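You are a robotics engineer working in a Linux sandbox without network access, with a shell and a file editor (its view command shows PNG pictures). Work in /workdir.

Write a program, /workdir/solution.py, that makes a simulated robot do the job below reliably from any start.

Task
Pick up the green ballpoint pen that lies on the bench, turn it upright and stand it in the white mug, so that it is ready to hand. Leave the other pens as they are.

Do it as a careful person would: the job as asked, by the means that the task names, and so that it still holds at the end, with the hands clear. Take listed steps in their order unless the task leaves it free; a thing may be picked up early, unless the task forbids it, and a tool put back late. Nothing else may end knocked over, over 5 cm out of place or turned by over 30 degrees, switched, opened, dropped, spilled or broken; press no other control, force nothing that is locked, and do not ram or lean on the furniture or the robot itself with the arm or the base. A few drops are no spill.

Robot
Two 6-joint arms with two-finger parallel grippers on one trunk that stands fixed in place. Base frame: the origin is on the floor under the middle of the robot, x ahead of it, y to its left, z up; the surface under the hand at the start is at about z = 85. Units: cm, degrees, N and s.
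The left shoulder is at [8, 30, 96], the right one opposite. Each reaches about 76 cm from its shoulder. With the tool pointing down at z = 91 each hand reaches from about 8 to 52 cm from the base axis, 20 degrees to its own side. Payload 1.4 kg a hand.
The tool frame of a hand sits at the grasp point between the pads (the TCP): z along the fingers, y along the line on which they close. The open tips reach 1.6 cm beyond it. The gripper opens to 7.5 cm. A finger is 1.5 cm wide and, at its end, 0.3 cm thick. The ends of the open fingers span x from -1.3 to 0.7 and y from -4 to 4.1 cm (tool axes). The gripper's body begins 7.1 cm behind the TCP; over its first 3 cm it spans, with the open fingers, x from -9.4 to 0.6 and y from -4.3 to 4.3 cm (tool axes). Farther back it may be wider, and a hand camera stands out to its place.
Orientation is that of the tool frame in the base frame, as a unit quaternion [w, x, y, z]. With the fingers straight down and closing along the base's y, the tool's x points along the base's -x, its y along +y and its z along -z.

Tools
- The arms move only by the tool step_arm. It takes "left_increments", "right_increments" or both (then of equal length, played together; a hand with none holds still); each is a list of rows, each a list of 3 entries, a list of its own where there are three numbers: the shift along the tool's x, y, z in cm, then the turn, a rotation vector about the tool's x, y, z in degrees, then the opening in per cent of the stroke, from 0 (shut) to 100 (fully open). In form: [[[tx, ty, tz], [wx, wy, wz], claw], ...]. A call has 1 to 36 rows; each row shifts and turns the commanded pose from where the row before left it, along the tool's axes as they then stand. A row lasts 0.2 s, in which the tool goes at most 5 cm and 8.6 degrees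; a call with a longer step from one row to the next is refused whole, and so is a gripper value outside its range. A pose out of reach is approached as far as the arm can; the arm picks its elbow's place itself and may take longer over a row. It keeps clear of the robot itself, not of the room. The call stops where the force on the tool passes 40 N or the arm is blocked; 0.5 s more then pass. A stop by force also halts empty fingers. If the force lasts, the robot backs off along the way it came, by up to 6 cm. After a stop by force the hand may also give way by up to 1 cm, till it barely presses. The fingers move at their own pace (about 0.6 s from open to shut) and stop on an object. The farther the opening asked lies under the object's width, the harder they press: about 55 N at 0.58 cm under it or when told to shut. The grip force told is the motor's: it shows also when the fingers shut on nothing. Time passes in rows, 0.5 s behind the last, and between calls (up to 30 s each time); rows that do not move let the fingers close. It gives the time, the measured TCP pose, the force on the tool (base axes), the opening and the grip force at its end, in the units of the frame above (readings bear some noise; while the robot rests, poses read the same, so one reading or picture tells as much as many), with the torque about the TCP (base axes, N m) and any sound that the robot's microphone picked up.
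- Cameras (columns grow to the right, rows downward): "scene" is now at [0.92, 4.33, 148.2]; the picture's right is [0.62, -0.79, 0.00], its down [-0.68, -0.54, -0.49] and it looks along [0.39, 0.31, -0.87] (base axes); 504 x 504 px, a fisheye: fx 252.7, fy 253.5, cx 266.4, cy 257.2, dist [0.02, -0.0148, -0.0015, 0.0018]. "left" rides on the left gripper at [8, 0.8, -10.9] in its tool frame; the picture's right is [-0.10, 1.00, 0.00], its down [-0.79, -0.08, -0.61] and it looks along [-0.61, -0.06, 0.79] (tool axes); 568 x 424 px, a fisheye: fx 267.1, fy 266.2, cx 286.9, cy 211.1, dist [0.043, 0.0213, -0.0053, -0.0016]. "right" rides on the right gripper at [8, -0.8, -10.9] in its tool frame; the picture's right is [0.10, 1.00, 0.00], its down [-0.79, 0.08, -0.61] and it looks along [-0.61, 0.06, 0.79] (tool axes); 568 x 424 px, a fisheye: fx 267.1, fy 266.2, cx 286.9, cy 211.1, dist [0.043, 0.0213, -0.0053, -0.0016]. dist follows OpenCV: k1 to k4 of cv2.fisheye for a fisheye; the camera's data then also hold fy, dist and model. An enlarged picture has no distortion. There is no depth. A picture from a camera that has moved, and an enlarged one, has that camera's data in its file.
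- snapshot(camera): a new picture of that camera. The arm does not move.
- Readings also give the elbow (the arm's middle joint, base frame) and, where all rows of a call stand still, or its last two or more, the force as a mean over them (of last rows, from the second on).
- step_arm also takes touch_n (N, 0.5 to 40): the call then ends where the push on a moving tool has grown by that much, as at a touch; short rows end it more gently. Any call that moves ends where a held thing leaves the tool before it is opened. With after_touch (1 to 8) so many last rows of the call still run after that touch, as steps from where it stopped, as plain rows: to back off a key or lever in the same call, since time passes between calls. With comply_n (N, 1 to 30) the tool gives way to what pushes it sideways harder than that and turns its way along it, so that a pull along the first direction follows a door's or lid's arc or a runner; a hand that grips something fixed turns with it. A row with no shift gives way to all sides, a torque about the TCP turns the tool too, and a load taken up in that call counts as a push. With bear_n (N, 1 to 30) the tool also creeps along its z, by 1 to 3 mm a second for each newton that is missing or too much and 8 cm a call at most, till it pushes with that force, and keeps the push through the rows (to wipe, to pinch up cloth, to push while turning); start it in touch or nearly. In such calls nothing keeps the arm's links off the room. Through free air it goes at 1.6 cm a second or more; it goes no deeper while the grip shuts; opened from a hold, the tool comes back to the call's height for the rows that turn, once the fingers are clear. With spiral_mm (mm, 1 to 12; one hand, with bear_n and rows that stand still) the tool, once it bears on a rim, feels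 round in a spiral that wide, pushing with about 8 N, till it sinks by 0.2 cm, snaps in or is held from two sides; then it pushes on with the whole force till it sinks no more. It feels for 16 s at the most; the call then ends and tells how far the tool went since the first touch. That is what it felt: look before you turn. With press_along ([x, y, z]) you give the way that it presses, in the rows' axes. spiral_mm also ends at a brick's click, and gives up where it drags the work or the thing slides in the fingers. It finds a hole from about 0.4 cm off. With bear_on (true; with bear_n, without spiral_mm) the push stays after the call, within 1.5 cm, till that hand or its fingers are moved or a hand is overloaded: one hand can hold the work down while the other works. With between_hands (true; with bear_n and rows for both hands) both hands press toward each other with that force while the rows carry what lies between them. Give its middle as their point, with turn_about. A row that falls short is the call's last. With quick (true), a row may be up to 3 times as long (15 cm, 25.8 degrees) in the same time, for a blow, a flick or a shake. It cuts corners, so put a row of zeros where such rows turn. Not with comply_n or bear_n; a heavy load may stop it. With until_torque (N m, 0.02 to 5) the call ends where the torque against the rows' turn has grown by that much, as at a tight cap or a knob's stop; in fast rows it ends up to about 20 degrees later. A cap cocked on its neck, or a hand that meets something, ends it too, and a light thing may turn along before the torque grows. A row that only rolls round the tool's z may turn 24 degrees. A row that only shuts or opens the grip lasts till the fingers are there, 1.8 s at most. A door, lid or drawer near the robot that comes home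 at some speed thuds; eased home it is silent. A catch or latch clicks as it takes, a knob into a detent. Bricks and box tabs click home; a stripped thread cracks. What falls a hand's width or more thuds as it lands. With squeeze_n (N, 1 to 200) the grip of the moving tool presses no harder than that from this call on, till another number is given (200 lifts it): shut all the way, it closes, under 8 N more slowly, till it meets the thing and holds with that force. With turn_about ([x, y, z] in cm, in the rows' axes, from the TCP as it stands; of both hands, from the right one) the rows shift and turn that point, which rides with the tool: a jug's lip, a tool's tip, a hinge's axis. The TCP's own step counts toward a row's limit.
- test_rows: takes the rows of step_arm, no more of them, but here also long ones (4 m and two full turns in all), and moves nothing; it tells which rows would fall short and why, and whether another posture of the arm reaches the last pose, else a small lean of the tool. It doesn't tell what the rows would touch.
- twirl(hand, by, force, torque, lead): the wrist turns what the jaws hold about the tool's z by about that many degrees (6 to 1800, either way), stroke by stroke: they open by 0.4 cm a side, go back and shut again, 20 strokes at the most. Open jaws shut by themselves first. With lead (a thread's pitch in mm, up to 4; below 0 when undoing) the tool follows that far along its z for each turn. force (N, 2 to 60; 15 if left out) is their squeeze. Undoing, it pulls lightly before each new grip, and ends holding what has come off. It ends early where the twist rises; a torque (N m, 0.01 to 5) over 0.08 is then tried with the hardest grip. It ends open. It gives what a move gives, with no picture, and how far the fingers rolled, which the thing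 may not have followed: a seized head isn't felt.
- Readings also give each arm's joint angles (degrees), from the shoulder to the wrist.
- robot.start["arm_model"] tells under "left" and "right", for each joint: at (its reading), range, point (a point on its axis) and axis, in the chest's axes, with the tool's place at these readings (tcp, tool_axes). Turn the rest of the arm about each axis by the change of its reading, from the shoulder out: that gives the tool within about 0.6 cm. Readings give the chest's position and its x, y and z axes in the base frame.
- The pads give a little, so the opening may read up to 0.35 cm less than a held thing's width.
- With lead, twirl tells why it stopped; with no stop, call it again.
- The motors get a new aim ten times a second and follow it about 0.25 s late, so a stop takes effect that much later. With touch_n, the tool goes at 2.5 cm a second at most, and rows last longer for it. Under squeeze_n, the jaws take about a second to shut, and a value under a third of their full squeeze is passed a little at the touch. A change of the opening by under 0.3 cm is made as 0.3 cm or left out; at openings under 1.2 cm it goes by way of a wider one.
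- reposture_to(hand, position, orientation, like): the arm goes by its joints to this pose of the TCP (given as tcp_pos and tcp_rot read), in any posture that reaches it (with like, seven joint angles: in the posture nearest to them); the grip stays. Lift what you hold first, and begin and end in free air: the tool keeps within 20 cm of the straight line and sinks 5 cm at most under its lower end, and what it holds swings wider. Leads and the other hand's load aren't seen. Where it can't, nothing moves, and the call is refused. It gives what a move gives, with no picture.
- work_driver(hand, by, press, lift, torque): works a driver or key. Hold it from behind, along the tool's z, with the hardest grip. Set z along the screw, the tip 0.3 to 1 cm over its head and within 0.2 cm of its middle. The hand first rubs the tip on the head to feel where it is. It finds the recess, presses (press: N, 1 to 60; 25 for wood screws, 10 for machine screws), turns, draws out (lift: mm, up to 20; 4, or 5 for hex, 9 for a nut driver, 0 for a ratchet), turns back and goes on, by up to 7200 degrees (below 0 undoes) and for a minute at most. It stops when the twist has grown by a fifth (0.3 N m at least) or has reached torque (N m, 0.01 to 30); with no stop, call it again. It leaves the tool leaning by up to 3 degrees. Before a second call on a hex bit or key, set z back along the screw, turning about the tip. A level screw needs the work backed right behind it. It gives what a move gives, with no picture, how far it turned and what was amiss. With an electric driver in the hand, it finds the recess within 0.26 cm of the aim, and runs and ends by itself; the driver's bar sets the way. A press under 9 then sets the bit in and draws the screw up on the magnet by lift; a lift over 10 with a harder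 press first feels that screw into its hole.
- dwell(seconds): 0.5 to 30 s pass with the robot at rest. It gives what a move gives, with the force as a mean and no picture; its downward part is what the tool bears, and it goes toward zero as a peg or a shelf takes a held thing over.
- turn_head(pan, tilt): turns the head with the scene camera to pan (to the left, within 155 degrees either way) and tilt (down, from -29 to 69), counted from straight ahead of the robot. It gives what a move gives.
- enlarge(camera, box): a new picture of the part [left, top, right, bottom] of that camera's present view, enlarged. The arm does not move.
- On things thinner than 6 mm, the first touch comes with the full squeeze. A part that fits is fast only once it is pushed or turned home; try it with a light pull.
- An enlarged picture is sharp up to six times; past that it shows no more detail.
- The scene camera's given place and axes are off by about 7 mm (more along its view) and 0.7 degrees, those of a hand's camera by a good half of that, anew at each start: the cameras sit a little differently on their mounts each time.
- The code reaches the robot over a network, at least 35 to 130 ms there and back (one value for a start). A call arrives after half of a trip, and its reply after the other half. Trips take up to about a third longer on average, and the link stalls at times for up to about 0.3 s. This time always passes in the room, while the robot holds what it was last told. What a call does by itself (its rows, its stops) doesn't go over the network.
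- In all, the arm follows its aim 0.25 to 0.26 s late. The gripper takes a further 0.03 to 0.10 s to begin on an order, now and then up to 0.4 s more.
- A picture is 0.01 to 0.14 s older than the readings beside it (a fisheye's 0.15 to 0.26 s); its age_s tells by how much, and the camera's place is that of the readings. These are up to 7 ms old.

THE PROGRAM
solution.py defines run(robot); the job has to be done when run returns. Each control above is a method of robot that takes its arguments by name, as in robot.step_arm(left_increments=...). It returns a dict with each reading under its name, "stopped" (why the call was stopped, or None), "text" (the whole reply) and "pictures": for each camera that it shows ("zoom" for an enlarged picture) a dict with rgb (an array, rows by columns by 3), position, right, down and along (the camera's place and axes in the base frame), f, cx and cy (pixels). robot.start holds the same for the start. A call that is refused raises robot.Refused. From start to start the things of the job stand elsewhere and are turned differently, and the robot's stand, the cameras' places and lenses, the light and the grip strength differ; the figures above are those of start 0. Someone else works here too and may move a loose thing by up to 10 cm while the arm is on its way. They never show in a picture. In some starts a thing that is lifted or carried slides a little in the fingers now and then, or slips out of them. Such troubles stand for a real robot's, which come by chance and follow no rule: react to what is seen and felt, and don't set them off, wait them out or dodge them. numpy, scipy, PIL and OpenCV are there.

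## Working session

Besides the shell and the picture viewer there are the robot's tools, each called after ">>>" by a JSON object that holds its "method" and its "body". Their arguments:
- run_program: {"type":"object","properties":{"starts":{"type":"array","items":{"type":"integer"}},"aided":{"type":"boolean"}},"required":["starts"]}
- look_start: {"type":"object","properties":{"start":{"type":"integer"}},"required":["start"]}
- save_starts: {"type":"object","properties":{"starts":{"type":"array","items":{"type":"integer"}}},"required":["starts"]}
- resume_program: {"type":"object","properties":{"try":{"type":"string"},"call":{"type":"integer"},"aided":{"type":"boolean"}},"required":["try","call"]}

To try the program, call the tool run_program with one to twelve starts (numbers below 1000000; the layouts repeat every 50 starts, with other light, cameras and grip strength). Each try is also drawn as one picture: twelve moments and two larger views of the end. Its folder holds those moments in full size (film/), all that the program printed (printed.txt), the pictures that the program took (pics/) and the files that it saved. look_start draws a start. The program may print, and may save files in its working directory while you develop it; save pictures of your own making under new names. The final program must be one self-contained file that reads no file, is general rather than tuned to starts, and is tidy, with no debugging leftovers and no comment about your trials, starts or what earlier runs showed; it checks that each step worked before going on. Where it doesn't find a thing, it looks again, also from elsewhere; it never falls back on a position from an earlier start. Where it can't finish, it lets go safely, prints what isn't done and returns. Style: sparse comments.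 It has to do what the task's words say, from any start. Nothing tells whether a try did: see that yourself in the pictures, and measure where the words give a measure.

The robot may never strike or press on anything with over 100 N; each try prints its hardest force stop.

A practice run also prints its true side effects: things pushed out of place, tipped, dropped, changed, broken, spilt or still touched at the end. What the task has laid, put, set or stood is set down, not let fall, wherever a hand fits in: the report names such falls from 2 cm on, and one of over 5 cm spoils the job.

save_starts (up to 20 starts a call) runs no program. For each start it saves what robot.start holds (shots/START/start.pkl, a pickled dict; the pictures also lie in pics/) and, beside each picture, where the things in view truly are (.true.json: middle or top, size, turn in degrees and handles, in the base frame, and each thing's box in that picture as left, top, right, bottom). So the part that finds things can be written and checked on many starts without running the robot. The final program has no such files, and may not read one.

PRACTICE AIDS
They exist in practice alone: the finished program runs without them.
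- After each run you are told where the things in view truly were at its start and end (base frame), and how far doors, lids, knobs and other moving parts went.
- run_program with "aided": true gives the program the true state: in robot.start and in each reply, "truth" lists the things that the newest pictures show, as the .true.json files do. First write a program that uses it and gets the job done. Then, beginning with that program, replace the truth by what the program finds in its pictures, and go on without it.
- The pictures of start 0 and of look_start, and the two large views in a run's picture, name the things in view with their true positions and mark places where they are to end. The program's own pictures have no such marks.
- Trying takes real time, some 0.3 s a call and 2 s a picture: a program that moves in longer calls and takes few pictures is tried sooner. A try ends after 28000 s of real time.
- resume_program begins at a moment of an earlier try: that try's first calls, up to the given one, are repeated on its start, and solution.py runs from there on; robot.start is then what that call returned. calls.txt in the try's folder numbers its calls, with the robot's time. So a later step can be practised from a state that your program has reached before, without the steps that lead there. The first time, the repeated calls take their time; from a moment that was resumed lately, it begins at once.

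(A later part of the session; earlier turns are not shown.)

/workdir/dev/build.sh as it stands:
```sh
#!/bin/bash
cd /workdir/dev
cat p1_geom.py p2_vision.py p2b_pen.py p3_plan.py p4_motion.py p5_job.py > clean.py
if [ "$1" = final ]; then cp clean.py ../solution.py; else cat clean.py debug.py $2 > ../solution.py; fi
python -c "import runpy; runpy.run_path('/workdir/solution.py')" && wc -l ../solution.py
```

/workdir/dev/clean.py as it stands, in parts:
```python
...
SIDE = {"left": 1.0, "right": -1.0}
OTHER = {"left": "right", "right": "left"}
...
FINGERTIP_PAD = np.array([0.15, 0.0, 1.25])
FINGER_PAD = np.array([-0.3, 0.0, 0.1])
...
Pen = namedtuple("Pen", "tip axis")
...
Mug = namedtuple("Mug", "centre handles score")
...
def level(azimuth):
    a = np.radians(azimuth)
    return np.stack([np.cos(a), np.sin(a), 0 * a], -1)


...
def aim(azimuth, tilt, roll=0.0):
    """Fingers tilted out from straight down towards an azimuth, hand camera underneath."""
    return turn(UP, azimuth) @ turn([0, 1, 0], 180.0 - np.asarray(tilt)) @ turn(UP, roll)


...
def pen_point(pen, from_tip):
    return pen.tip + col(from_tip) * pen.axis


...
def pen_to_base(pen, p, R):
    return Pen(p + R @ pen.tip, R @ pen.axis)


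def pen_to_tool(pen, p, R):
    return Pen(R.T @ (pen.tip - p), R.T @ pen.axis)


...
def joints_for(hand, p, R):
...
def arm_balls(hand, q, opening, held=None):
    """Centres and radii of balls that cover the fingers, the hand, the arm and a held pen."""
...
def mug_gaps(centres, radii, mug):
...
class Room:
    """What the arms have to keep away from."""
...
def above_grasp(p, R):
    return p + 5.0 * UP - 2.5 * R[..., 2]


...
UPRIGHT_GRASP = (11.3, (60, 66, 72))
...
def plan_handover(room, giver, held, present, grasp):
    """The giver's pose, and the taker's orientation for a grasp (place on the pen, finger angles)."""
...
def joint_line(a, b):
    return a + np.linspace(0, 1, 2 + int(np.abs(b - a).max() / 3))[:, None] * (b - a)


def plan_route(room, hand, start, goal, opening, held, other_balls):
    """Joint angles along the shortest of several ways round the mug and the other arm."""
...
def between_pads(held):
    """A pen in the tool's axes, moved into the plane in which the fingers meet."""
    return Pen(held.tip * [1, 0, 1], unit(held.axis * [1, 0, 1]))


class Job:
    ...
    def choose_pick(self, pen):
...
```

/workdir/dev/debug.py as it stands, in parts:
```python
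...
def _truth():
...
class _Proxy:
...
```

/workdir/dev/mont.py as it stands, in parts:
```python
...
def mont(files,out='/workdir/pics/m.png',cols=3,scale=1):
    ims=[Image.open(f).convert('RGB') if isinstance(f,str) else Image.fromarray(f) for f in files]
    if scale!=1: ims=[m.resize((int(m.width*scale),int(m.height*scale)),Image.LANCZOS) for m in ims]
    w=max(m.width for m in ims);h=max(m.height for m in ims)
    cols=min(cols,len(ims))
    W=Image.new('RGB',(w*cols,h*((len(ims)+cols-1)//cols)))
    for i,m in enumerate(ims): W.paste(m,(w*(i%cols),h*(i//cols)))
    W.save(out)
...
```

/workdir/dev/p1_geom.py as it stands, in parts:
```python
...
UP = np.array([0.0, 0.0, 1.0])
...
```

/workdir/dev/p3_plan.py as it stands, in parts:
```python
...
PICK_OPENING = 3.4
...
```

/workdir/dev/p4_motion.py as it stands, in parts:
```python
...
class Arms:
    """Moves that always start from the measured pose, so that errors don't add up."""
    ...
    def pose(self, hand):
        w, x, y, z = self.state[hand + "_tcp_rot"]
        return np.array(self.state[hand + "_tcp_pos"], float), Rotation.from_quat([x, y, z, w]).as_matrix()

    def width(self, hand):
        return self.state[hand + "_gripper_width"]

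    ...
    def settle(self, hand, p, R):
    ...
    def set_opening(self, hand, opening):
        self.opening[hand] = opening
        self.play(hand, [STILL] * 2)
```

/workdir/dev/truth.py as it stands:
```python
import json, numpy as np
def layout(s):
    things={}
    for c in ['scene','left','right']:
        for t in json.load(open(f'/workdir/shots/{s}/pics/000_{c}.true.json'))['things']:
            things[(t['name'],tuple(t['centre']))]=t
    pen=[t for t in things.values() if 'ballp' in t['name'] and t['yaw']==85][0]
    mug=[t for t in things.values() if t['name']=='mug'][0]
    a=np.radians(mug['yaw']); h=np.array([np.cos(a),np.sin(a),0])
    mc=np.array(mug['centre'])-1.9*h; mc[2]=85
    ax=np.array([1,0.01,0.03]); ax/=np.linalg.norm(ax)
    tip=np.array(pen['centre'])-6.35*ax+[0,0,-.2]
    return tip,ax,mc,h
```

```bash
cd /workdir/dev && cat > t25.py <<'E'
from clean import *
from truth import layout
import sys
np.set_printoptions(precision=1,suppress=True,linewidth=200)
rng=np.random.default_rng(1)
class E:
    def view(self,c): return dict(position=np.array([5.,0,149]))
tot=[]; Z=[]
for s in range(0,50,2):
    tip,ax,mc,h=layout(s); pen=Pen(tip,ax); room=Room(Mug(mc,h[None],1),pen)
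    job=Job.__new__(Job); job.room=room; job.eyes=E()
    hand,place,R=job.choose_pick(pen); taker=OTHER[hand]
    p=pen_point(pen,place)-R@FINGERTIP_PAD; held=between_pads(pen_to_tool(pen,p,R))
    pg,Rg,Rt=plan_handover(room,hand,held,R,UPRIGHT_GRASP)
    pt=pen_point(pen_to_base(held,pg,Rg),11.3)-Rt@FINGER_PAD
    park=lambda hd:(np.array([44,31*SIDE[hd],115.]),aim(-42*SIDE[hd],50))
    B=lambda hd,p,R:arm_balls(hd,joints_for(hd,p,R),3.0)
    r0=plan_route(room,hand,park(hand),(above_grasp(p,R),R),3.4,None,B(taker,*park(taker)))
    r1=plan_route(room,hand,(p+[-2,0,4],R),(pg,Rg),1.0,held,B(taker,*park(taker)))
    r2=plan_route(room,taker,park(taker),(pt-8*Rt[:,2],Rt),4.5,None,B(hand,pg,Rg))
    r3=joint_line(r2[-1],joints_for(taker,pt,Rt))
    parts=[arm_balls(hand,r0,3.4),arm_balls(hand,r1,1.0,held),arm_balls(taker,r2,4.5),arm_balls(taker,r3,4.5)]
    G=[]
    for k in range(60):
        m=Mug(mc+rng.uniform(4,10)*level(rng.uniform(0,360)),h[None],1)
        if m.centre[0]>room.far_x-4 or m.centre[0]<room.work_x-10 or mug_gaps(pen_point(pen,np.linspace(0,13.8,15)),.5,m).min()<1: continue
        G.append([mug_gaps(*b,m).min() for b in parts])
    G=np.array(G); tot.append((G<0).mean(0)); Z.append(pen_point(pen_to_base(held,pg,Rg),6.9)[2]-85)
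    print(s,'mug',mc[:2],'pen at',pen_point(pen_to_base(held,pg,Rg),6.9),'hit %',100*(G<0).mean(0),'lowest',np.array([(c[...,2]-r).min()-85 for c,r in parts]))
print(100*np.mean(tot,0),np.mean(Z))
E
python t25.py
```

```text
0 mug [47.3 22.3] pen at [54.3  4.  98. ] hit % [0. 0. 0. 0.] lowest [ 7.2  3.7 15.7 12.3]
2 mug [45.4 12.8] pen at [54.3 -4.  98. ] hit % [0. 0. 0. 0.] lowest [ 7.2  3.7 15.7 12.3]
4 mug [55.2  0.5] pen at [ 54.3 -12.   98. ] hit % [0.  2.2 0.  0. ] lowest [ 7.1  3.7 14.  11.4]
6 mug [55.3 15.4] pen at [59.3 -4.  98. ] hit % [0. 0. 0. 0.] lowest [ 7.1  3.7 15.2 12. ]
8 mug [58.5 18.9] pen at [54.3  4.  98. ] hit % [0. 2. 0. 0.] lowest [ 7.2  3.7 15.7 12.3]
10 mug [54.8 15.8] pen at [59.3  4.  98. ] hit % [0. 0. 0. 0.] lowest [ 7.2  3.7 15.7 12.3]
12 mug [56.1 24.1] pen at [54.3  4.  98. ] hit % [0. 0. 0. 0.] lowest [ 7.3  3.7 16.1 12.6]
14 mug [47.6  9.7] pen at [54.3 -4.  98. ] hit % [2.2 2.2 0.  0. ] lowest [ 7.2  3.7 15.7 12.3]
16 mug [57.6  6.4] pen at [ 54.3 -12.   98. ] hit % [0. 0. 0. 0.] lowest [ 7.3  3.7 13.  11.1]
18 mug [46.8 -1. ] pen at [ 54.3 -12.   98. ] hit % [8.3 4.2 0.  0. ] lowest [ 7.1  3.7 16.1 12.6]
20 mug [48.5 14.4] pen at [54.3 -4.  98. ] hit % [0. 0. 0. 0.] lowest [ 7.3  3.7 16.1 12.6]
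22 mug [60.6 17.7] pen at [59.3 -4.  98. ] hit % [0. 0. 0. 0.] lowest [ 7.1  3.7 15.2 12. ]
24 mug [53.8 16.2] pen at [49.3  4.  98. ] hit % [0. 0. 0. 0.] lowest [ 7.3  3.7 16.1 12.6]
26 mug [54.5  9. ] pen at [59.3 -4.  98. ] hit % [0.  1.9 0.  0. ] lowest [ 7.2  3.7 15.7 12.3]
28 mug [59.4  1.5] pen at [ 54.3 -12.   98. ] hit % [2.5 5.  0.  0. ] lowest [ 7.3  3.7 16.1 12.6]
30 mug [50.   7.6] pen at [ 54.3 -12.   98. ] hit % [0. 0. 0. 0.] lowest [ 7.3  3.7 13.  11.1]
32 mug [47.9 17.5] pen at [54.3  4.  98. ] hit % [0. 0. 0. 0.] lowest [ 7.3  3.7 16.1 12.6]
34 mug [50.9 26.1] pen at [54.3 12.  98. ] hit % [0. 0. 0. 0.] lowest [ 7.2  3.7 15.7 12.3]
36 mug [41.1 12.7] pen at [49.3 -4.  98. ] hit % [0. 0. 0. 0.] lowest [ 7.3  3.7 16.1 12.6]
38 mug [42.3  3.2] pen at [ 49.3 -12.   98. ] hit % [0. 0. 0. 0.] lowest [ 7.3  3.7 16.1 12.6]
40 mug [61.4 13.2] pen at [54.3 -4.  98. ] hit % [0. 0. 0. 0.] lowest [ 7.3  3.7 13.  11.1]
42 mug [46.9 11.9] pen at [54.3 -4.  98. ] hit % [0. 0. 0. 0.] lowest [ 7.3  3.7 16.1 12.6]
44 mug [59.9  6.5] pen at [ 59.3 -12.   98. ] hit % [0. 0. 0. 0.] lowest [ 7.1  3.7 12.5 10.9]
46 mug [53.2  1.4] pen at [ 54.3 -12.   98. ] hit % [3.7 5.6 0.  0. ] lowest [ 7.3  3.7 16.1 12.6]
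48 mug [47.7  2.5] pen at [ 54.3 -12.   98. ] hit % [0.  6.8 0.  0. ] lowest [ 7.3  3.7 16.1 12.6]
[0.7 1.2 0.  0. ] 12.999999999999995
```

```bash
cd /workdir/dev && ./build.sh final && grep -n '#\|"""' ../solution.py | cut -c1-150 | head -80
```

```text
1214 ../solution.py
1:"""Stand the green pen, tip down, in the white mug.
6:"""
32:# The axis of a pen points from its tip to its button.
34:# A mug's handle may point in any of the listed directions.
39:    """A step did not work; the job is taken up again from a new look."""
42:# ---------------------------------------------------------------- geometry
87:    """Fingers tilted out from straight down towards an azimuth, hand camera underneath."""
100:    """The point on the lines of sight through the points; the guess decides what they leave open."""
130:# ---------------------------------------------------------------- arm model
156:    """Shoulder, elbow, pitch joint, wrist, the wrist's hinge axis and the tool's pose."""
191:    """Centres and radii of balls that cover the fingers, the hand, the arm and a held pen."""
227:    """How far the balls stay from the lines of sight from an eye to the targets."""
234:# ---------------------------------------------------------------- cameras
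253:    """Directions through the pixels of an enlarged picture."""
273:    """1 at the pixels that none of the balls covers, else 0."""
286:# ---------------------------------------------------------------- finding the mug
289:    """How well a mug's bright rim and the outline of its body fit at each centre (1 at best)."""
333:    """The picture with its camera's aim set right, so that the mug shows where it is known to be."""
352:    """The level directions in which the outline of a handle fits well or can't be seen."""
377:# ---------------------------------------------------------------- finding the pen
388:    """The pixels of the larger green patches, largest first."""
396:    """A picture laid out in cm on the plane through a guessed pen: s from its tip, u across."""
414:        """Whether the half by the guessed tip is the dotted one, as it should be."""
421:        """The straight line near this one along which the green ends or the colour changes most."""
438:        """Green bands of a pen's width, each as its two ends and its two edge lines."""
467:        """For each end of a band, whether it neither fades into a shadow nor leaves the picture."""
477:        """The misfit and the pen that shows as this band; fingers may hide the end that isn't sure."""
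503:    """The pen near a guess that may be off by about slack (cm) and swing (of its unit axis)."""
512:    """The green patches that have the shape of a pen on the bench."""
524:    """The area of green, in square cm, that shows within the mug's rim."""
532:    """Those of the points on the bench that show something dark, or no bench at all."""
549:        """The lens and the present place of a camera."""
562:        """An enlarged picture of the points and so many cm around them."""
575:# ---------------------------------------------------------------- planning
578:    """What the arms have to keep away from."""
597:        """Room around each ball; whatever stands behind the pen's place counts as a wall."""
619:    """A fingertip grasp on the lying pen: score, place on the pen, orientation."""
650:    """The giver's pose, and the taker's orientation for a grasp (place on the pen, finger angles)."""
700:    """An outstretched hand hangs lower than its readings tell."""
705:    """A little to the side to which the pen leans, so that it comes to rest steeply against the rim."""
710:    """The hand's orientation that holds the pen upright over the mug and in it."""
729:    """A pose in which the held pen lies level on a free part of the bench."""
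752:    """Joint angles along the shortest of several ways round the mug and the other arm."""
779:# ---------------------------------------------------------------- motion
785:    """Moves that always start from the measured pose, so that errors don't add up."""
816:        """Go through the poses, at most pace cm a row, with a soft start and end."""
850:# ---------------------------------------------------------------- the job
859:    """A pen in the tool's axes, moved into the plane in which the fingers meet."""
870:    # ------------------------------------------------------------ looking
894:        """Look with the head, then from the sides with the cameras of the free hands."""
907:        """Whether the mug stands where it stood, as far as the arms let it be seen."""
931:        """Measure anew how the pen sits in the hand; tells how far its tip has shifted."""
942:        """The held pen in relation to the mug, as the head and the free hand see it."""
969:    # ------------------------------------------------------------ moving
996:        """Out of the head's view of the work; a held pen stays over the bench, a free hand looks on."""
1009:        """Sink with a light push until something bears the hand."""
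1029:    # ------------------------------------------------------------ steps
1085:        """Bring the head's view of the room into line with what a hand has seen."""
1160:        """Take the pen a step further, from the hand that holds it."""
1173:        """Tells whether the pen stands in the mug; if it doesn't, sets about it."""
```

>>> {"method": "run_program", "body": {"starts": [1076,2177,3278,4379,5480,6581,7682,8784,9888,10989,12090,13191]}}

```text
start 1076: the program ran to its end; ended at 100 s after 92 calls; force stops 0; side effects: none; picture: runs/021_start1076/film.png
truly, at the start (base frame, cm): blank ballpoint pen middle [65.6, -15.1, 85.8], turned 85.0 degrees; mug middle [54.3, 7.1, 89.7], turned -97.0 degrees; blank ballpoint pen middle [66.3, -29.9, 85.7], turned -90.0 degrees; index card middle [78.0, 35.0, 85.1], turned -86.0 degrees; pen case lid middle [76.8, 16.0, 86.9], turned to -0.0 degrees (shut 0.0, open 100.0); pen case middle [77.0, 16.0, 85.8], turned -90.0 degrees; top drawer unit drawer middle [72.0, 27.0, 58.8], slid to 0.0 (shut 0.0, open 45.5); blank ballpoint pen middle [79.9, -12.4, 86.2], turned -90.0 degrees
truly, at the end (base frame, cm): blank ballpoint pen middle [56.3, 7.1, 91.9], turned 70.0 degrees; mug middle [54.3, 7.1, 89.7], turned -97.0 degrees; pen button middle [57.6, 6.4, 98.6], slid to -0.0 (shut 0.0, open 0.5); blank ballpoint pen middle [66.3, -29.9, 85.7], turned -90.0 degrees
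truly, parts that move: pen case lid turns from 0 (shut) to 100 (open) degrees: -0 at the start, -0 to -0 on the way, -0 at the end; top drawer unit drawer slides from 0 (shut) to 455 (open) mm: 0 at the start, 0 to 0 on the way, 0 at the end; pen button slides from 0 (shut) to 5 (open) mm: -0 at the start, -0 to -0 on the way, -0 at the end; pen case lid turns from 0 (shut) to 100 (open) degrees: -0 at the start, -0 to -0 on the way, -0 at the end; emergency stop slides from 0 (shut) to 8 (open) mm: 0 at the start, 0 to 0 on the way, 0 at the end; start button slides from 0 (shut) to 5 (open) mm: -0 at the start, -0 to -0 on the way, -0 at the end; pen case lid turns from 0 (shut) to 100 (open) degrees: -0 at the start, -0 to -0 on the way, -0 at the end; program dial turns from -50 (shut) to 50 (open) degrees: 0 at the start, 0 to 0 on the way, 0 at the end
The green pen stands in the white mug.

start 2177: the program ran to its end; ended at 86 s after 78 calls; force stops 0; side effects: none; picture: runs/021_start2177/film.png
truly, at the start (base frame, cm): blank ballpoint pen middle [65.6, -5.1, 85.8], turned 85.0 degrees; mug middle [52.0, 9.9, 89.7], turned -134.0 degrees; blank ballpoint pen middle [66.3, -19.9, 85.7], turned -90.0 degrees; pen case lid middle [76.8, 26.0, 86.9], turned to -0.0 degrees (shut 0.0, open 100.0); pen case middle [77.0, 26.0, 85.8], turned -90.0 degrees; index card middle [78.0, 45.0, 85.1], turned -86.0 degrees; top drawer unit drawer middle [72.0, 37.0, 58.8], slid to 0.0 (shut 0.0, open 45.5); blank ballpoint pen middle [79.9, 12.6, 86.2], turned -90.0 degrees
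truly, at the end (base frame, cm): blank ballpoint pen middle [55.6, 10.2, 91.9], turned 87.0 degrees; mug middle [52.1, 9.9, 89.7], turned -134.0 degrees; pen button middle [56.9, 9.9, 98.7], slid to -0.0 (shut 0.0, open 0.5); blank ballpoint pen middle [66.3, -19.9, 85.7], turned -90.0 degrees; pen case lid middle [76.8, 26.0, 86.9], turned to -0.0 degrees (shut 0.0, open 100.0); pen case middle [77.0, 26.0, 85.8], turned -90.0 degrees
truly, parts that move: pen case lid turns from 0 (shut) to 100 (open) degrees: -0 at the start, -0 to -0 on the way, -0 at the end; top drawer unit drawer slides from 0 (shut) to 455 (open) mm: 0 at the start, 0 to 0 on the way, 0 at the end; pen button slides from 0 (shut) to 5 (open) mm: -0 at the start, -0 to -0 on the way, -0 at the end; pen case lid turns from 0 (shut) to 100 (open) degrees: -0 at the start, -0 to -0 on the way, -0 at the end; emergency stop slides from 0 (shut) to 8 (open) mm: 0 at the start, 0 to 0 on the way, 0 at the end; start button slides from 0 (shut) to 5 (open) mm: -0 at the start, -0 to -0 on the way, -0 at the end; pen case lid turns from 0 (shut) to 100 (open) degrees: -0 at the start, -0 to -0 on the way, -0 at the end; program dial turns from -50 (shut) to 50 (open) degrees: 0 at the start, 0 to 0 on the way, 0 at the end
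The green pen stands in the white mug.

start 3278: the program ran to its end; ended at 91 s after 84 calls; force stops 0; side effects: none; picture: runs/021_start3278/film.png
truly, at the start (base frame, cm): blank ballpoint pen middle [60.6, -10.1, 85.8], turned 85.0 degrees; mug middle [57.5, 1.9, 89.7], turned 167.0 degrees; blank ballpoint pen middle [61.3, -24.9, 85.7], turned -90.0 degrees; pen button middle [68.2, -24.9, 85.5], slid to -0.0 (shut 0.0, open 0.5); pen case lid middle [71.8, 21.0, 86.9], turned to -0.0 degrees (shut 0.0, open 100.0); pen case middle [72.0, 21.0, 85.8], turned -90.0 degrees; index card middle [73.0, 40.0, 85.1], turned -86.0 degrees; top drawer unit drawer middle [67.0, 32.0, 58.8], slid to 0.0 (shut 0.0, open 45.5); blank ballpoint pen middle [74.9, -7.4, 86.2], turned -90.0 degrees; blank ballpoint pen middle [74.9, 7.6, 86.2], turned -90.0 degrees; blank ballpoint pen middle [74.9, 4.6, 86.2], turned -90.0 degrees; ink pad middle [76.0, 58.0, 85.8], turned -90.0 degrees; pen case lid middle [83.8, 21.5, 86.9], turned to -0.0 degrees (shut 0.0, open 100.0)
truly, at the end (base frame, cm): blank ballpoint pen middle [60.9, 0.1, 91.9], turned -3.0 degrees; mug middle [57.5, 1.9, 89.7], turned 167.0 degrees; blank ballpoint pen middle [61.3, -24.9, 85.7], turned -90.0 degrees; pen button middle [62.3, -1.2, 98.5], slid to -0.0 (shut 0.0, open 0.5); pen case lid middle [71.8, 21.0, 86.9], turned to -0.0 degrees (shut 0.0, open 100.0); pen case middle [72.0, 21.0, 85.8], turned -90.0 degrees; index card middle [73.0, 40.0, 85.1], turned -86.0 degrees
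truly, parts that move: pen button slides from 0 (shut) to 5 (open) mm: -0 at the start, -0 to -0 on the way, -0 at the end; pen case lid turns from 0 (shut) to 100 (open) degrees: -0 at the start, -0 to -0 on the way, -0 at the end; top drawer unit drawer slides from 0 (shut) to 455 (open) mm: 0 at the start, 0 to 0 on the way, 0 at the end; pen case lid turns from 0 (shut) to 100 (open) degrees: -0 at the start, -0 to -0 on the way, -0 at the end; pen case lid turns from 0 (shut) to 100 (open) degrees: -0 at the start, -0 to -0 on the way, -0 at the end; emergency stop slides from 0 (shut) to 8 (open) mm: 0 at the start, 0 to 0 on the way, 0 at the end; start button slides from 0 (shut) to 5 (open) mm: -0 at the start, -0 to -0 on the way, -0 at the end; program dial turns from -50 (shut) to 50 (open) degrees: 0 at the start, 0 to 0 on the way, 0 at the end
The green pen stands in the white mug.

start 4379: the program ran to its end; ended at 92 s after 86 calls; force stops 0; side effects: none; picture: runs/021_start4379/film.png
truly, at the start (base frame, cm): blank ballpoint pen middle [65.6, -5.1, 85.8], turned 85.0 degrees; mug middle [52.8, 23.8, 89.7], turned -110.0 degrees; blank ballpoint pen middle [66.3, -19.9, 85.7], turned -90.0 degrees; pen case lid middle [76.8, 26.0, 86.9], turned to -0.0 degrees (shut 0.0, open 100.0); pen case middle [77.0, 26.0, 85.8], turned -90.0 degrees; index card middle [78.0, 45.0, 85.1], turned -86.0 degrees; top drawer unit drawer middle [72.0, 37.0, 58.8], slid to 0.0 (shut 0.0, open 45.5); blank ballpoint pen middle [79.9, 12.6, 86.2], turned -90.0 degrees
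truly, at the end (base frame, cm): blank ballpoint pen middle [55.8, 24.9, 91.9], turned 85.0 degrees; mug middle [52.8, 23.8, 89.7], turned -110.0 degrees; pen button middle [57.4, 25.1, 98.6], slid to -0.0 (shut 0.0, open 0.5); blank ballpoint pen middle [66.3, -19.9, 85.7], turned -90.0 degrees; pen case lid middle [76.8, 26.0, 86.9], turned to -0.0 degrees (shut 0.0, open 100.0)
truly, parts that move: pen case lid turns from 0 (shut) to 100 (open) degrees: -0 at the start, -0 to -0 on the way, -0 at the end; top drawer unit drawer slides from 0 (shut) to 455 (open) mm: 0 at the start, 0 to 0 on the way, 0 at the end; pen button slides from 0 (shut) to 5 (open) mm: -0 at the start, -0 to -0 on the way, -0 at the end; pen case lid turns from 0 (shut) to 100 (open) degrees: -0 at the start, -0 to -0 on the way, -0 at the end; emergency stop slides from 0 (shut) to 8 (open) mm: 0 at the start, 0 to 0 on the way, 0 at the end; start button slides from 0 (shut) to 5 (open) mm: -0 at the start, -0 to -0 on the way, -0 at the end; pen case lid turns from 0 (shut) to 100 (open) degrees: -0 at the start, -0 to -0 on the way, -0 at the end; pilot light switch turns from 0 (shut) to 90 (open) degrees: 0 at the start, 0 to 0 on the way, 0 at the end
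The green pen stands in the white mug.

start 5480: the program ran to its end; ended at 85 s after 83 calls; force stops 0; side effects: none; picture: runs/021_start5480/film.png
truly, at the start (base frame, cm): blank ballpoint pen middle [60.6, -10.1, 85.8], turned 85.0 degrees; mug middle [51.4, 8.9, 89.7], turned 43.0 degrees; blank ballpoint pen middle [61.3, -24.9, 85.7], turned -90.0 degrees; pen case lid middle [71.8, 21.0, 86.9], turned to -0.0 degrees (shut 0.0, open 100.0); pen case middle [72.0, 21.0, 85.8], turned -90.0 degrees; index card middle [73.0, 40.0, 85.1], turned -86.0 degrees; top drawer unit drawer middle [67.0, 32.0, 58.8], slid to 0.0 (shut 0.0, open 45.5); blank ballpoint pen middle [74.9, 7.6, 86.2], turned -90.0 degrees; blank ballpoint pen middle [74.9, -7.4, 86.2], turned -90.0 degrees; blank ballpoint pen middle [74.9, 4.6, 86.2], turned -90.0 degrees; ink pad middle [76.0, 58.0, 85.8], turned -90.0 degrees; pen case lid middle [83.8, 21.5, 86.9], turned to -0.0 degrees (shut 0.0, open 100.0)
truly, at the end (base frame, cm): blank ballpoint pen middle [51.9, 6.2, 91.9], turned 54.0 degrees; mug middle [51.4, 8.9, 89.7], turned 43.0 degrees; pen button middle [53.6, 5.5, 98.5], slid to -0.0 (shut 0.0, open 0.5); blank ballpoint pen middle [61.3, -24.9, 85.7], turned -90.0 degrees; pen case lid middle [71.8, 21.0, 86.9], turned to -0.0 degrees (shut 0.0, open 100.0); pen case middle [72.0, 21.0, 85.8], turned -90.0 degrees; index card middle [73.0, 40.0, 85.1], turned -86.0 degrees
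truly, parts that move: pen case lid turns from 0 (shut) to 100 (open) degrees: -0 at the start, -0 to -0 on the way, -0 at the end; top drawer unit drawer slides from 0 (shut) to 455 (open) mm: 0 at the start, 0 to 0 on the way, 0 at the end; pen case lid turns from 0 (shut) to 100 (open) degrees: -0 at the start, -0 to -0 on the way, -0 at the end; pen case lid turns from 0 (shut) to 100 (open) degrees: -0 at the start, -0 to -0 on the way, -0 at the end; pen button slides from 0 (shut) to 5 (open) mm: -0 at the start, -0 to -0 on the way, -0 at the end; emergency stop slides from 0 (shut) to 8 (open) mm: 0 at the start, 0 to 0 on the way, 0 at the end; start button slides from 0 (shut) to 5 (open) mm: -0 at the start, -0 to -0 on the way, -0 at the end; program dial turns from -50 (shut) to 50 (open) degrees: 0 at the start, 0 to 0 on the way, 0 at the end
The green pen stands in the white mug.

start 6581: the program ran to its end; ended at 91 s after 85 calls; force stops 0; side effects: none; picture: runs/021_start6581/film.png
truly, at the start (base frame, cm): blank ballpoint pen middle [65.6, -10.1, 85.8], turned 85.0 degrees; mug middle [63.5, 9.9, 89.7], turned -134.0 degrees; blank ballpoint pen middle [66.3, -24.9, 85.7], turned -90.0 degrees; pen case lid middle [76.8, 21.0, 86.9], turned to -0.0 degrees (shut 0.0, open 100.0); pen case middle [77.0, 21.0, 85.8], turned -90.0 degrees; index card middle [78.0, 40.0, 85.1], turned -86.0 degrees; top drawer unit drawer middle [72.0, 32.0, 58.8], slid to 0.0 (shut 0.0, open 45.5)
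truly, at the end (base frame, cm): blank ballpoint pen middle [66.7, 9.8, 91.8], turned 65.0 degrees; mug middle [63.5, 9.9, 89.7], turned -134.0 degrees; pen button middle [68.3, 9.0, 98.4], slid to -0.0 (shut 0.0, open 0.5); blank ballpoint pen middle [66.3, -24.9, 85.7], turned -90.0 degrees; pen case lid middle [76.8, 21.0, 86.9], turned to -0.0 degrees (shut 0.0, open 100.0)
truly, parts that move: pen case lid turns from 0 (shut) to 100 (open) degrees: -0 at the start, -0 to -0 on the way, -0 at the end; top drawer unit drawer slides from 0 (shut) to 455 (open) mm: 0 at the start, 0 to 0 on the way, 0 at the end; pen button slides from 0 (shut) to 5 (open) mm: -0 at the start, -0 to -0 on the way, -0 at the end; pen case lid turns from 0 (shut) to 100 (open) degrees: -0 at the start, -0 to -0 on the way, -0 at the end; emergency stop slides from 0 (shut) to 8 (open) mm: 0 at the start, 0 to 0 on the way, 0 at the end; start button slides from 0 (shut) to 5 (open) mm: -0 at the start, -0 to -0 on the way, -0 at the end; pen case lid turns from 0 (shut) to 100 (open) degrees: -0 at the start, -0 to -0 on the way, -0 at the end; program dial turns from -50 (shut) to 50 (open) degrees: 0 at the start, 0 to 0 on the way, 0 at the end
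The green pen stands in the white mug.

start 7682: the program ran to its end; ended at 90 s after 81 calls; force stops 0; side effects: none; picture: runs/021_start7682/film.png
truly, at the start (base frame, cm): blank ballpoint pen middle [60.6, -10.1, 85.8], turned 85.0 degrees; mug middle [48.3, 19.4, 89.7], turned 79.0 degrees; blank ballpoint pen middle [61.3, -24.9, 85.7], turned -90.0 degrees; pen case lid middle [71.8, 21.0, 86.9], turned to -0.0 degrees (shut 0.0, open 100.0); pen case middle [72.0, 21.0, 85.8], turned -90.0 degrees; index card middle [73.0, 40.0, 85.1], turned -86.0 degrees; top drawer unit drawer middle [67.0, 32.0, 58.8], slid to 0.0 (shut 0.0, open 45.5); blank ballpoint pen middle [74.9, 7.6, 86.2], turned -90.0 degrees; blank ballpoint pen middle [74.9, -7.4, 86.2], turned -90.0 degrees; blank ballpoint pen middle [74.9, 4.6, 86.2], turned -90.0 degrees; ink pad middle [76.0, 58.0, 85.8], turned -90.0 degrees; pen case lid middle [83.8, 21.5, 86.9], turned to -0.0 degrees (shut 0.0, open 100.0); pen case middle [84.0, 21.5, 85.8], turned -90.0 degrees
truly, at the end (base frame, cm): blank ballpoint pen middle [49.8, 15.9, 91.9], turned 68.0 degrees; mug middle [48.3, 19.4, 89.7], turned 79.0 degrees; pen button middle [51.0, 14.9, 98.5], slid to -0.0 (shut 0.0, open 0.5); blank ballpoint pen middle [61.3, -24.9, 85.7], turned -90.0 degrees; pen case lid middle [71.8, 21.0, 86.9], turned to -0.0 degrees (shut 0.0, open 100.0); pen case middle [72.0, 21.0, 85.8], turned -90.0 degrees; index card middle [73.0, 40.0, 85.1], turned -86.0 degrees
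truly, parts that move: pen case lid turns from 0 (shut) to 100 (open) degrees: -0 at the start, -0 to -0 on the way, -0 at the end; top drawer unit drawer slides from 0 (shut) to 455 (open) mm: 0 at the start, 0 to 0 on the way, 0 at the end; pen case lid turns from 0 (shut) to 100 (open) degrees: -0 at the start, -0 to -0 on the way, -0 at the end; pen case lid turns from 0 (shut) to 100 (open) degrees: -0 at the start, -0 to -0 on the way, -0 at the end; pen button slides from 0 (shut) to 5 (open) mm: -0 at the start, -0 to -0 on the way, -0 at the end; emergency stop slides from 0 (shut) to 8 (open) mm: 0 at the start, 0 to 0 on the way, 0 at the end; start button slides from 0 (shut) to 5 (open) mm: -0 at the start, -0 to -0 on the way, -0 at the end; program dial turns from -50 (shut) to 50 (open) degrees: 0 at the start, 0 to 0 on the way, 0 at the end
The green pen stands in the white mug.

start 8784: the program ran to its end; ended at 86 s after 81 calls; force stops 0; side effects: none; picture: runs/021_start8784/film.png
truly, at the start (base frame, cm): blank ballpoint pen middle [60.6, -5.1, 85.8], turned 85.0 degrees; mug middle [52.7, 26.8, 89.7], turned 21.0 degrees; blank ballpoint pen middle [61.3, -19.9, 85.7], turned -90.0 degrees; pen case lid middle [71.8, 26.0, 86.9], turned to -0.0 degrees (shut 0.0, open 100.0); pen case middle [72.0, 26.0, 85.8], turned -90.0 degrees
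truly, at the end (base frame, cm): blank ballpoint pen middle [53.3, 25.7, 91.8], turned 87.0 degrees; mug middle [52.7, 26.8, 89.7], turned 21.0 degrees; pen button middle [55.2, 25.8, 98.4], slid to -0.0 (shut 0.0, open 0.5); blank ballpoint pen middle [61.3, -19.9, 85.7], turned -90.0 degrees; pen case lid middle [71.8, 26.0, 86.9], turned to -0.0 degrees (shut 0.0, open 100.0); pen case middle [72.0, 26.0, 85.8], turned -90.0 degrees
truly, parts that move: pen case lid turns from 0 (shut) to 100 (open) degrees: -0 at the start, -0 to -0 on the way, -0 at the end; pen button slides from 0 (shut) to 5 (open) mm: -0 at the start, -0 to -0 on the way, -0 at the end; pen case lid turns from 0 (shut) to 100 (open) degrees: -0 at the start, -0 to -0 on the way, -0 at the end; emergency stop slides from 0 (shut) to 8 (open) mm: 0 at the start, 0 to 0 on the way, 0 at the end; start button slides from 0 (shut) to 5 (open) mm: -0 at the start, -0 to -0 on the way, -0 at the end; pen case lid turns from 0 (shut) to 100 (open) degrees: -0 at the start, -0 to -0 on the way, -0 at the end; program dial turns from -50 (shut) to 50 (open) degrees: 0 at the start, 0 to 0 on the way, 0 at the end; top drawer unit drawer slides from 0 (shut) to 455 (open) mm: 0 at the start, 0 to 0 on the way, 0 at the end
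The green pen stands in the white mug.

start 9888: the program ran to its end; ended at 86 s after 74 calls; force stops 0; side effects: none; picture: runs/021_start9888/film.png
truly, at the start (base frame, cm): blank ballpoint pen middle [55.6, -10.1, 85.8], turned 85.0 degrees; mug middle [44.0, 4.0, 89.7], turned 26.0 degrees; blank ballpoint pen middle [56.3, -24.9, 85.7], turned -90.0 degrees; pen case lid middle [66.8, 21.0, 86.9], turned to -0.0 degrees (shut 0.0, open 100.0); pen case middle [67.0, 21.0, 85.8], turned -90.0 degrees; index card middle [68.0, 40.0, 85.1], turned -86.0 degrees; pen button middle [62.5, -10.0, 85.8], slid to -0.0 (shut 0.0, open 0.5); top drawer unit drawer middle [62.0, 32.0, 58.8], slid to 0.0 (shut 0.0, open 45.5); blank ballpoint pen middle [69.9, -7.4, 86.2], turned -90.0 degrees; blank ballpoint pen middle [69.9, 7.6, 86.2], turned -90.0 degrees; pen case lid middle [78.8, 21.5, 86.9], turned to -0.0 degrees (shut 0.0, open 100.0); blank ballpoint pen middle [69.9, 4.6, 86.2], turned -90.0 degrees; ink pad middle [71.0, 58.0, 85.8], turned -90.0 degrees; pen case middle [79.0, 21.5, 85.8], turned -90.0 degrees; rubber stamp middle [81.0, 38.0, 88.9], turned -80.0 degrees; blank ballpoint pen middle [69.9, 1.4, 86.2], turned 90.0 degrees
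truly, at the end (base frame, cm): blank ballpoint pen middle [44.3, 2.0, 92.0], turned -23.0 degrees; mug middle [44.0, 4.0, 89.7], turned 26.0 degrees; blank ballpoint pen middle [56.3, -24.9, 85.7], turned -90.0 degrees; pen button middle [45.7, 1.1, 98.6], slid to -0.0 (shut 0.0, open 0.5); pen case lid middle [66.8, 21.0, 86.9], turned to -0.0 degrees (shut 0.0, open 100.0); pen case middle [67.0, 21.0, 85.8], turned -90.0 degrees; index card middle [68.0, 40.0, 85.1], turned -86.0 degrees
truly, parts that move: pen case lid turns from 0 (shut) to 100 (open) degrees: -0 at the start, -0 to -0 on the way, -0 at the end; pen button slides from 0 (shut) to 5 (open) mm: -0 at the start, -0 to -0 on the way, -0 at the end; top drawer unit drawer slides from 0 (shut) to 455 (open) mm: 0 at the start, 0 to 0 on the way, 0 at the end; pen case lid turns from 0 (shut) to 100 (open) degrees: -0 at the start, -0 to -0 on the way, -0 at the end; pen case lid turns from 0 (shut) to 100 (open) degrees: -0 at the start, -0 to -0 on the way, -0 at the end; emergency stop slides from 0 (shut) to 8 (open) mm: 0 at the start, 0 to 0 on the way, 0 at the end; start button slides from 0 (shut) to 5 (open) mm: -0 at the start, -0 to -0 on the way, -0 at the end; program dial turns from -50 (shut) to 50 (open) degrees: 0 at the start, 0 to 0 on the way, 0 at the end
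The green pen stands in the white mug.

start 10989: the program ran to its end; ended at 92 s after 83 calls; force stops 0; side effects: none; picture: runs/021_start10989/film.png
truly, at the start (base frame, cm): blank ballpoint pen middle [65.6, -10.1, 85.8], turned 85.0 degrees; mug middle [56.9, 11.1, 89.7], turned 100.0 degrees; blank ballpoint pen middle [66.3, -24.9, 85.7], turned -90.0 degrees; pen case lid middle [76.8, 21.0, 86.9], turned to -0.0 degrees (shut 0.0, open 100.0); pen case middle [77.0, 21.0, 85.8], turned -90.0 degrees; index card middle [78.0, 40.0, 85.1], turned -86.0 degrees; top drawer unit drawer middle [72.0, 32.0, 58.8], slid to 0.0 (shut 0.0, open 45.5)
truly, at the end (base frame, cm): blank ballpoint pen middle [57.7, 9.5, 91.1], turned -21.0 degrees; mug middle [56.9, 11.1, 89.7], turned 100.0 degrees; pen button middle [60.7, 6.7, 96.6], slid to -0.0 (shut 0.0, open 0.5); blank ballpoint pen middle [66.3, -24.9, 85.7], turned -90.0 degrees; pen case lid middle [76.8, 21.0, 86.9], turned to -0.0 degrees (shut 0.0, open 100.0)
truly, parts that move: pen case lid turns from 0 (shut) to 100 (open) degrees: -0 at the start, -0 to -0 on the way, -0 at the end; top drawer unit drawer slides from 0 (shut) to 455 (open) mm: 0 at the start, 0 to 0 on the way, 0 at the end; pen button slides from 0 (shut) to 5 (open) mm: -0 at the start, -0 to -0 on the way, -0 at the end; pen case lid turns from 0 (shut) to 100 (open) degrees: -0 at the start, -0 to -0 on the way, -0 at the end; emergency stop slides from 0 (shut) to 8 (open) mm: 0 at the start, 0 to 0 on the way, 0 at the end; start button slides from 0 (shut) to 5 (open) mm: -0 at the start, -0 to -0 on the way, -0 at the end; pen case lid turns from 0 (shut) to 100 (open) degrees: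 -0 at the start, -0 to -0 on the way, -0 at the end; program dial turns from -50 (shut) to 50 (open) degrees: 0 at the start, 0 to 0 on the way, 0 at the end
The green pen stands in the white mug.

start 12090: the program ran to its end; ended at 90 s after 79 calls; force stops 0; side effects: none; picture: runs/021_start12090/film.png
truly, at the start (base frame, cm): blank ballpoint pen middle [60.6, -10.1, 85.8], turned 85.0 degrees; mug middle [59.5, 13.0, 89.7], turned -175.0 degrees; blank ballpoint pen middle [61.3, -24.9, 85.7], turned -90.0 degrees; pen case lid middle [71.8, 21.0, 86.9], turned to -0.0 degrees (shut 0.0, open 100.0); pen case middle [72.0, 21.0, 85.8], turned -90.0 degrees; index card middle [73.0, 40.0, 85.1], turned -86.0 degrees; top drawer unit drawer middle [67.0, 32.0, 58.8], slid to 0.0 (shut 0.0, open 45.5); blank ballpoint pen middle [74.9, 7.6, 86.2], turned -90.0 degrees; blank ballpoint pen middle [74.9, -7.4, 86.2], turned -90.0 degrees; blank ballpoint pen middle [74.9, 4.6, 86.2], turned -90.0 degrees; ink pad middle [76.0, 58.0, 85.8], turned -90.0 degrees; pen case lid middle [83.8, 21.5, 86.9], turned to -0.0 degrees (shut 0.0, open 100.0)
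truly, at the end (base frame, cm): blank ballpoint pen middle [61.1, 13.6, 91.1], turned 175.0 degrees; mug middle [59.5, 13.0, 89.7], turned -175.0 degrees; pen button middle [57.0, 13.7, 96.6], slid to -0.0 (shut 0.0, open 0.5); blank ballpoint pen middle [61.3, -24.9, 85.7], turned -90.0 degrees; pen case lid middle [71.8, 21.0, 86.9], turned to -0.0 degrees (shut 0.0, open 100.0); pen case middle [72.0, 21.0, 85.8], turned -90.0 degrees; index card middle [73.0, 40.0, 85.1], turned -86.0 degrees
truly, parts that move: pen case lid turns from 0 (shut) to 100 (open) degrees: -0 at the start, -0 to -0 on the way, -0 at the end; top drawer unit drawer slides from 0 (shut) to 455 (open) mm: 0 at the start, 0 to 0 on the way, 0 at the end; pen case lid turns from 0 (shut) to 100 (open) degrees: -0 at the start, -0 to -0 on the way, -0 at the end; pen case lid turns from 0 (shut) to 100 (open) degrees: -0 at the start, -0 to -0 on the way, -0 at the end; pen button slides from 0 (shut) to 5 (open) mm: -0 at the start, -0 to -0 on the way, -0 at the end; emergency stop slides from 0 (shut) to 8 (open) mm: 0 at the start, 0 to 0 on the way, 0 at the end; start button slides from 0 (shut) to 5 (open) mm: -0 at the start, -0 to -0 on the way, -0 at the end; reset button slides from 0 (shut) to 5 (open) mm: -0 at the start, -0 to -0 on the way, -0 at the end
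The green pen stands in the white mug.

start 13191: the program ran to its end; ended at 88 s after 84 calls; force stops 0; side effects: none; picture: runs/021_start13191/film.png
truly, at the start (base frame, cm): blank ballpoint pen middle [60.6, -5.1, 85.8], turned 85.0 degrees; mug middle [54.7, 26.0, 89.7], turned 93.0 degrees; blank ballpoint pen middle [61.3, -19.9, 85.7], turned -90.0 degrees; pen case lid middle [71.8, 26.0, 86.9], turned to -0.0 degrees (shut 0.0, open 100.0); pen case middle [72.0, 26.0, 85.8], turned -90.0 degrees; index card middle [73.0, 45.0, 85.1], turned -86.0 degrees; blank ballpoint pen middle [74.9, 12.6, 86.2], turned -90.0 degrees; top drawer unit drawer middle [67.0, 37.0, 58.8], slid to 0.0 (shut 0.0, open 45.5); blank ballpoint pen middle [74.9, 9.6, 86.2], turned -90.0 degrees; blank ballpoint pen middle [74.9, 6.4, 86.2], turned 90.0 degrees; pen tray middle [75.5, 5.0, 85.5], turned -90.0 degrees; pen case lid middle [83.8, 26.5, 86.9], turned to -0.0 degrees (shut 0.0, open 100.0); pen case middle [84.0, 26.5, 85.8], turned -90.0 degrees
truly, at the end (base frame, cm): blank ballpoint pen middle [57.0, 23.6, 91.8], turned 83.0 degrees; mug middle [54.7, 26.0, 89.7], turned 93.0 degrees; pen button middle [59.0, 23.6, 98.4], slid to -0.0 (shut 0.0, open 0.5); blank ballpoint pen middle [61.3, -19.9, 85.7], turned -90.0 degrees; pen case lid middle [71.8, 26.0, 86.9], turned to -0.0 degrees (shut 0.0, open 100.0); pen case middle [72.0, 26.0, 85.8], turned -90.0 degrees; index card middle [73.0, 45.0, 85.1], turned -86.0 degrees
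truly, parts that move: pen case lid turns from 0 (shut) to 100 (open) degrees: -0 at the start, -0 to -0 on the way, -0 at the end; top drawer unit drawer slides from 0 (shut) to 455 (open) mm: 0 at the start, 0 to 0 on the way, 0 at the end; pen case lid turns from 0 (shut) to 100 (open) degrees: -0 at the start, -0 to -0 on the way, -0 at the end; pen case lid turns from 0 (shut) to 100 (open) degrees: -0 at the start, -0 to -0 on the way, -0 at the end; pen button slides from 0 (shut) to 5 (open) mm: -0 at the start, -0 to -0 on the way, -0 at the end; emergency stop slides from 0 (shut) to 8 (open) mm: 0 at the start, 0 to 0 on the way, 0 at the end; start button slides from 0 (shut) to 5 (open) mm: -0 at the start, -0 to -0 on the way, -0 at the end; program dial turns from -50 (shut) to 50 (open) degrees: 0 at the start, 0 to 0 on the way, 0 at the end
The green pen stands in the white mug.
```

```bash
cd /workdir/dev && ls ../runs/021_start10989/pics | tail -12; cat mont.py; python - <<'E'
import glob,cv2
from mont import mont
ims=[]
for r in ('10989','12090'):
    P=sorted(glob.glob(f'/workdir/runs/021_start{r}/pics/*zoom*.png'))
    for p in [P[-7],P[-6],P[-5],P[-4],P[-1]]:
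        im=cv2.imread(p)[...,::-1].copy(); cv2.putText(im,r+' '+p.split('/')[-1],(5,15),0,.5,(255,255,0)); ims.append(im)
mont(ims,cols=5,scale=0.6)
E
```

```text
082_zoom.json
082_zoom.png
093_scene.json
093_scene.png
094_zoom.json
094_zoom.png
095_zoom.json
095_zoom.png
097_scene.json
097_scene.png
098_zoom.json
098_zoom.png
import sys,glob
from PIL import Image
def mont(files,out='/workdir/pics/m.png',cols=3,scale=1):
    ims=[Image.open(f).convert('RGB') if isinstance(f,str) else Image.fromarray(f) for f in files]
    if scale!=1: ims=[m.resize((int(m.width*scale),int(m.height*scale)),Image.LANCZOS) for m in ims]
    w=max(m.width for m in ims);h=max(m.height for m in ims)
    cols=min(cols,len(ims))
    W=Image.new('RGB',(w*cols,h*((len(ims)+cols-1)//cols)))
    for i,m in enumerate(ims): W.paste(m,(w*(i%cols),h*(i//cols)))
    W.save(out)
if __name__=='__main__':
    mont(sys.argv[4:],sys.argv[1],int(sys.argv[2]),float(sys.argv[3]))
```

View /workdir/pics/m.png

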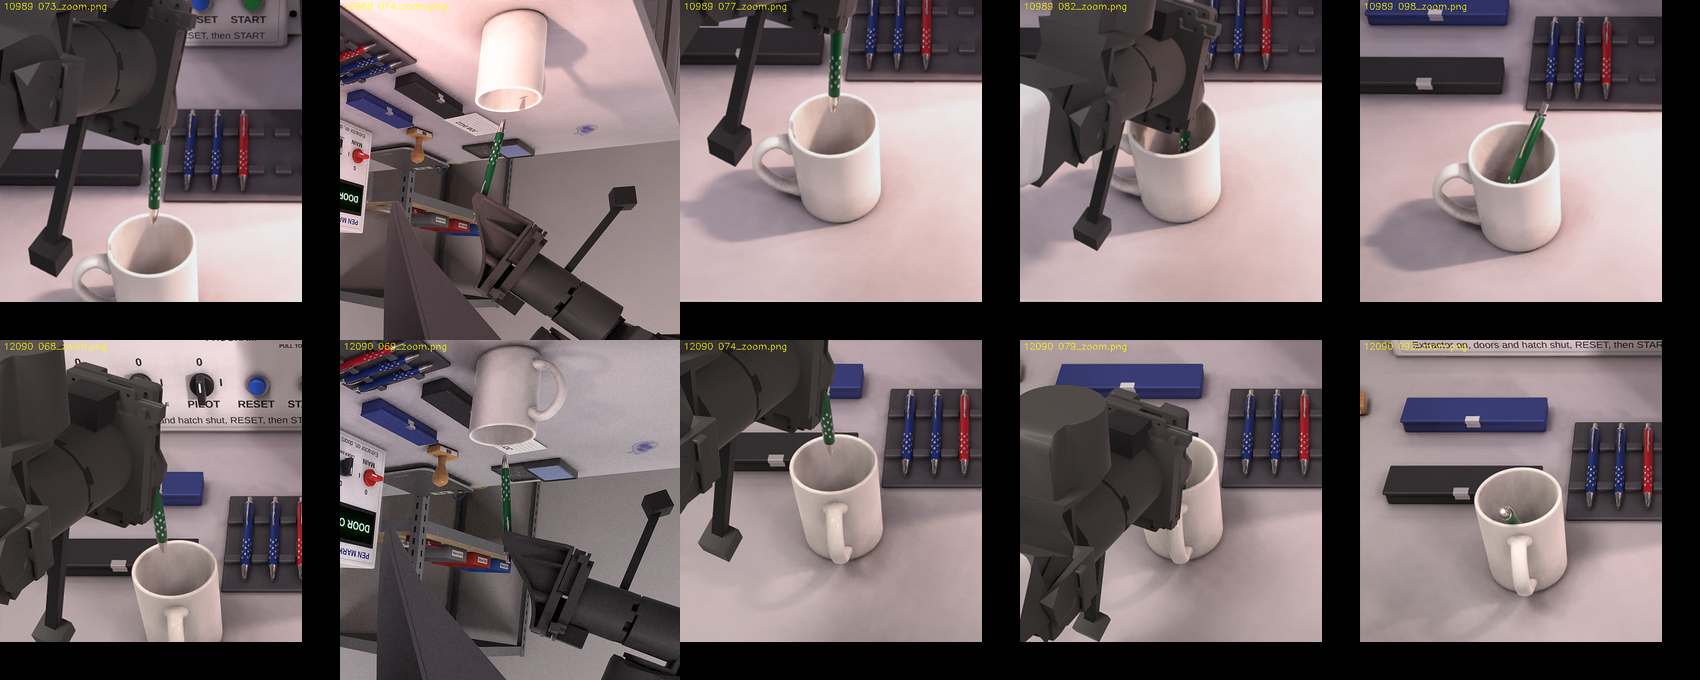

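```bash
cd /workdir/dev && tail -24 ../runs/021_start10989/calls.txt | tr '\n' ';'; echo; tail -24 ../runs/021_start12090/calls.txt | tr '\n' ';'; cat > exp6.py <<'E'


def run(robot):
    rb = _Proxy(robot)
    arms = Arms(rb)
    def tell(what):
        rb.enlarge(camera="right", box=[72, 0, 496, 424])
        t = _truth()
        if "pen" in t and t["pen"][1] is not None and "mug" in t:
            a = t["pen"][1]
            print(what, "tip", t["pen"][0] - 6.35 * a - t["mug"][0], "lean", np.degrees(np.arcsin(a[:2])), "tcp", arms.pose("left")[0], "w", arms.width("left"))
        else:
            print(what, t)
    tell("held")
    arms.set_opening("left", PICK_OPENING)
    tell("open")
    for up in (2.5, 4.5):
        p, R = arms.pose("left")
        arms.settle("left", p + up * UP, R)
        tell("up")
E
./build.sh dbg exp6.py
```

```text
60 66.3 s enlarge;61 68.8 s step_arm;62 68.9 s enlarge;63 69.1 s enlarge;64 70.8 s step_arm;65 70.9 s enlarge;66 73.4 s step_arm;67 74.8 s step_arm;68 77.5 s step_arm;69 77.6 s enlarge;70 78.8 s step_arm;71 81.1 s step_arm;72 82.5 s step_arm;73 85.7 s step_arm;74 86.5 s step_arm;75 87.7 s step_arm;76 88.5 s step_arm;77 89.6 s turn_head;78 89.7 s snapshot;79 89.8 s enlarge;80 90.6 s enlarge;81 91.7 s turn_head;82 91.8 s snapshot;83 92.0 s enlarge;
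56 65.8 s step_arm;57 66.7 s step_arm;58 66.8 s enlarge;59 67.0 s enlarge;60 69.0 s step_arm;61 69.9 s step_arm;62 70.8 s step_arm;63 70.9 s enlarge;64 73.5 s step_arm;65 74.3 s step_arm;66 77.0 s step_arm;67 77.1 s enlarge;68 78.4 s step_arm;69 80.7 s step_arm;70 82.1 s step_arm;71 85.4 s step_arm;72 86.3 s step_arm;73 87.4 s turn_head;74 87.5 s snapshot;75 87.7 s enlarge;76 88.4 s enlarge;77 89.6 s turn_head;78 89.7 s snapshot;79 89.9 s enlarge;1370 ../solution.py
```

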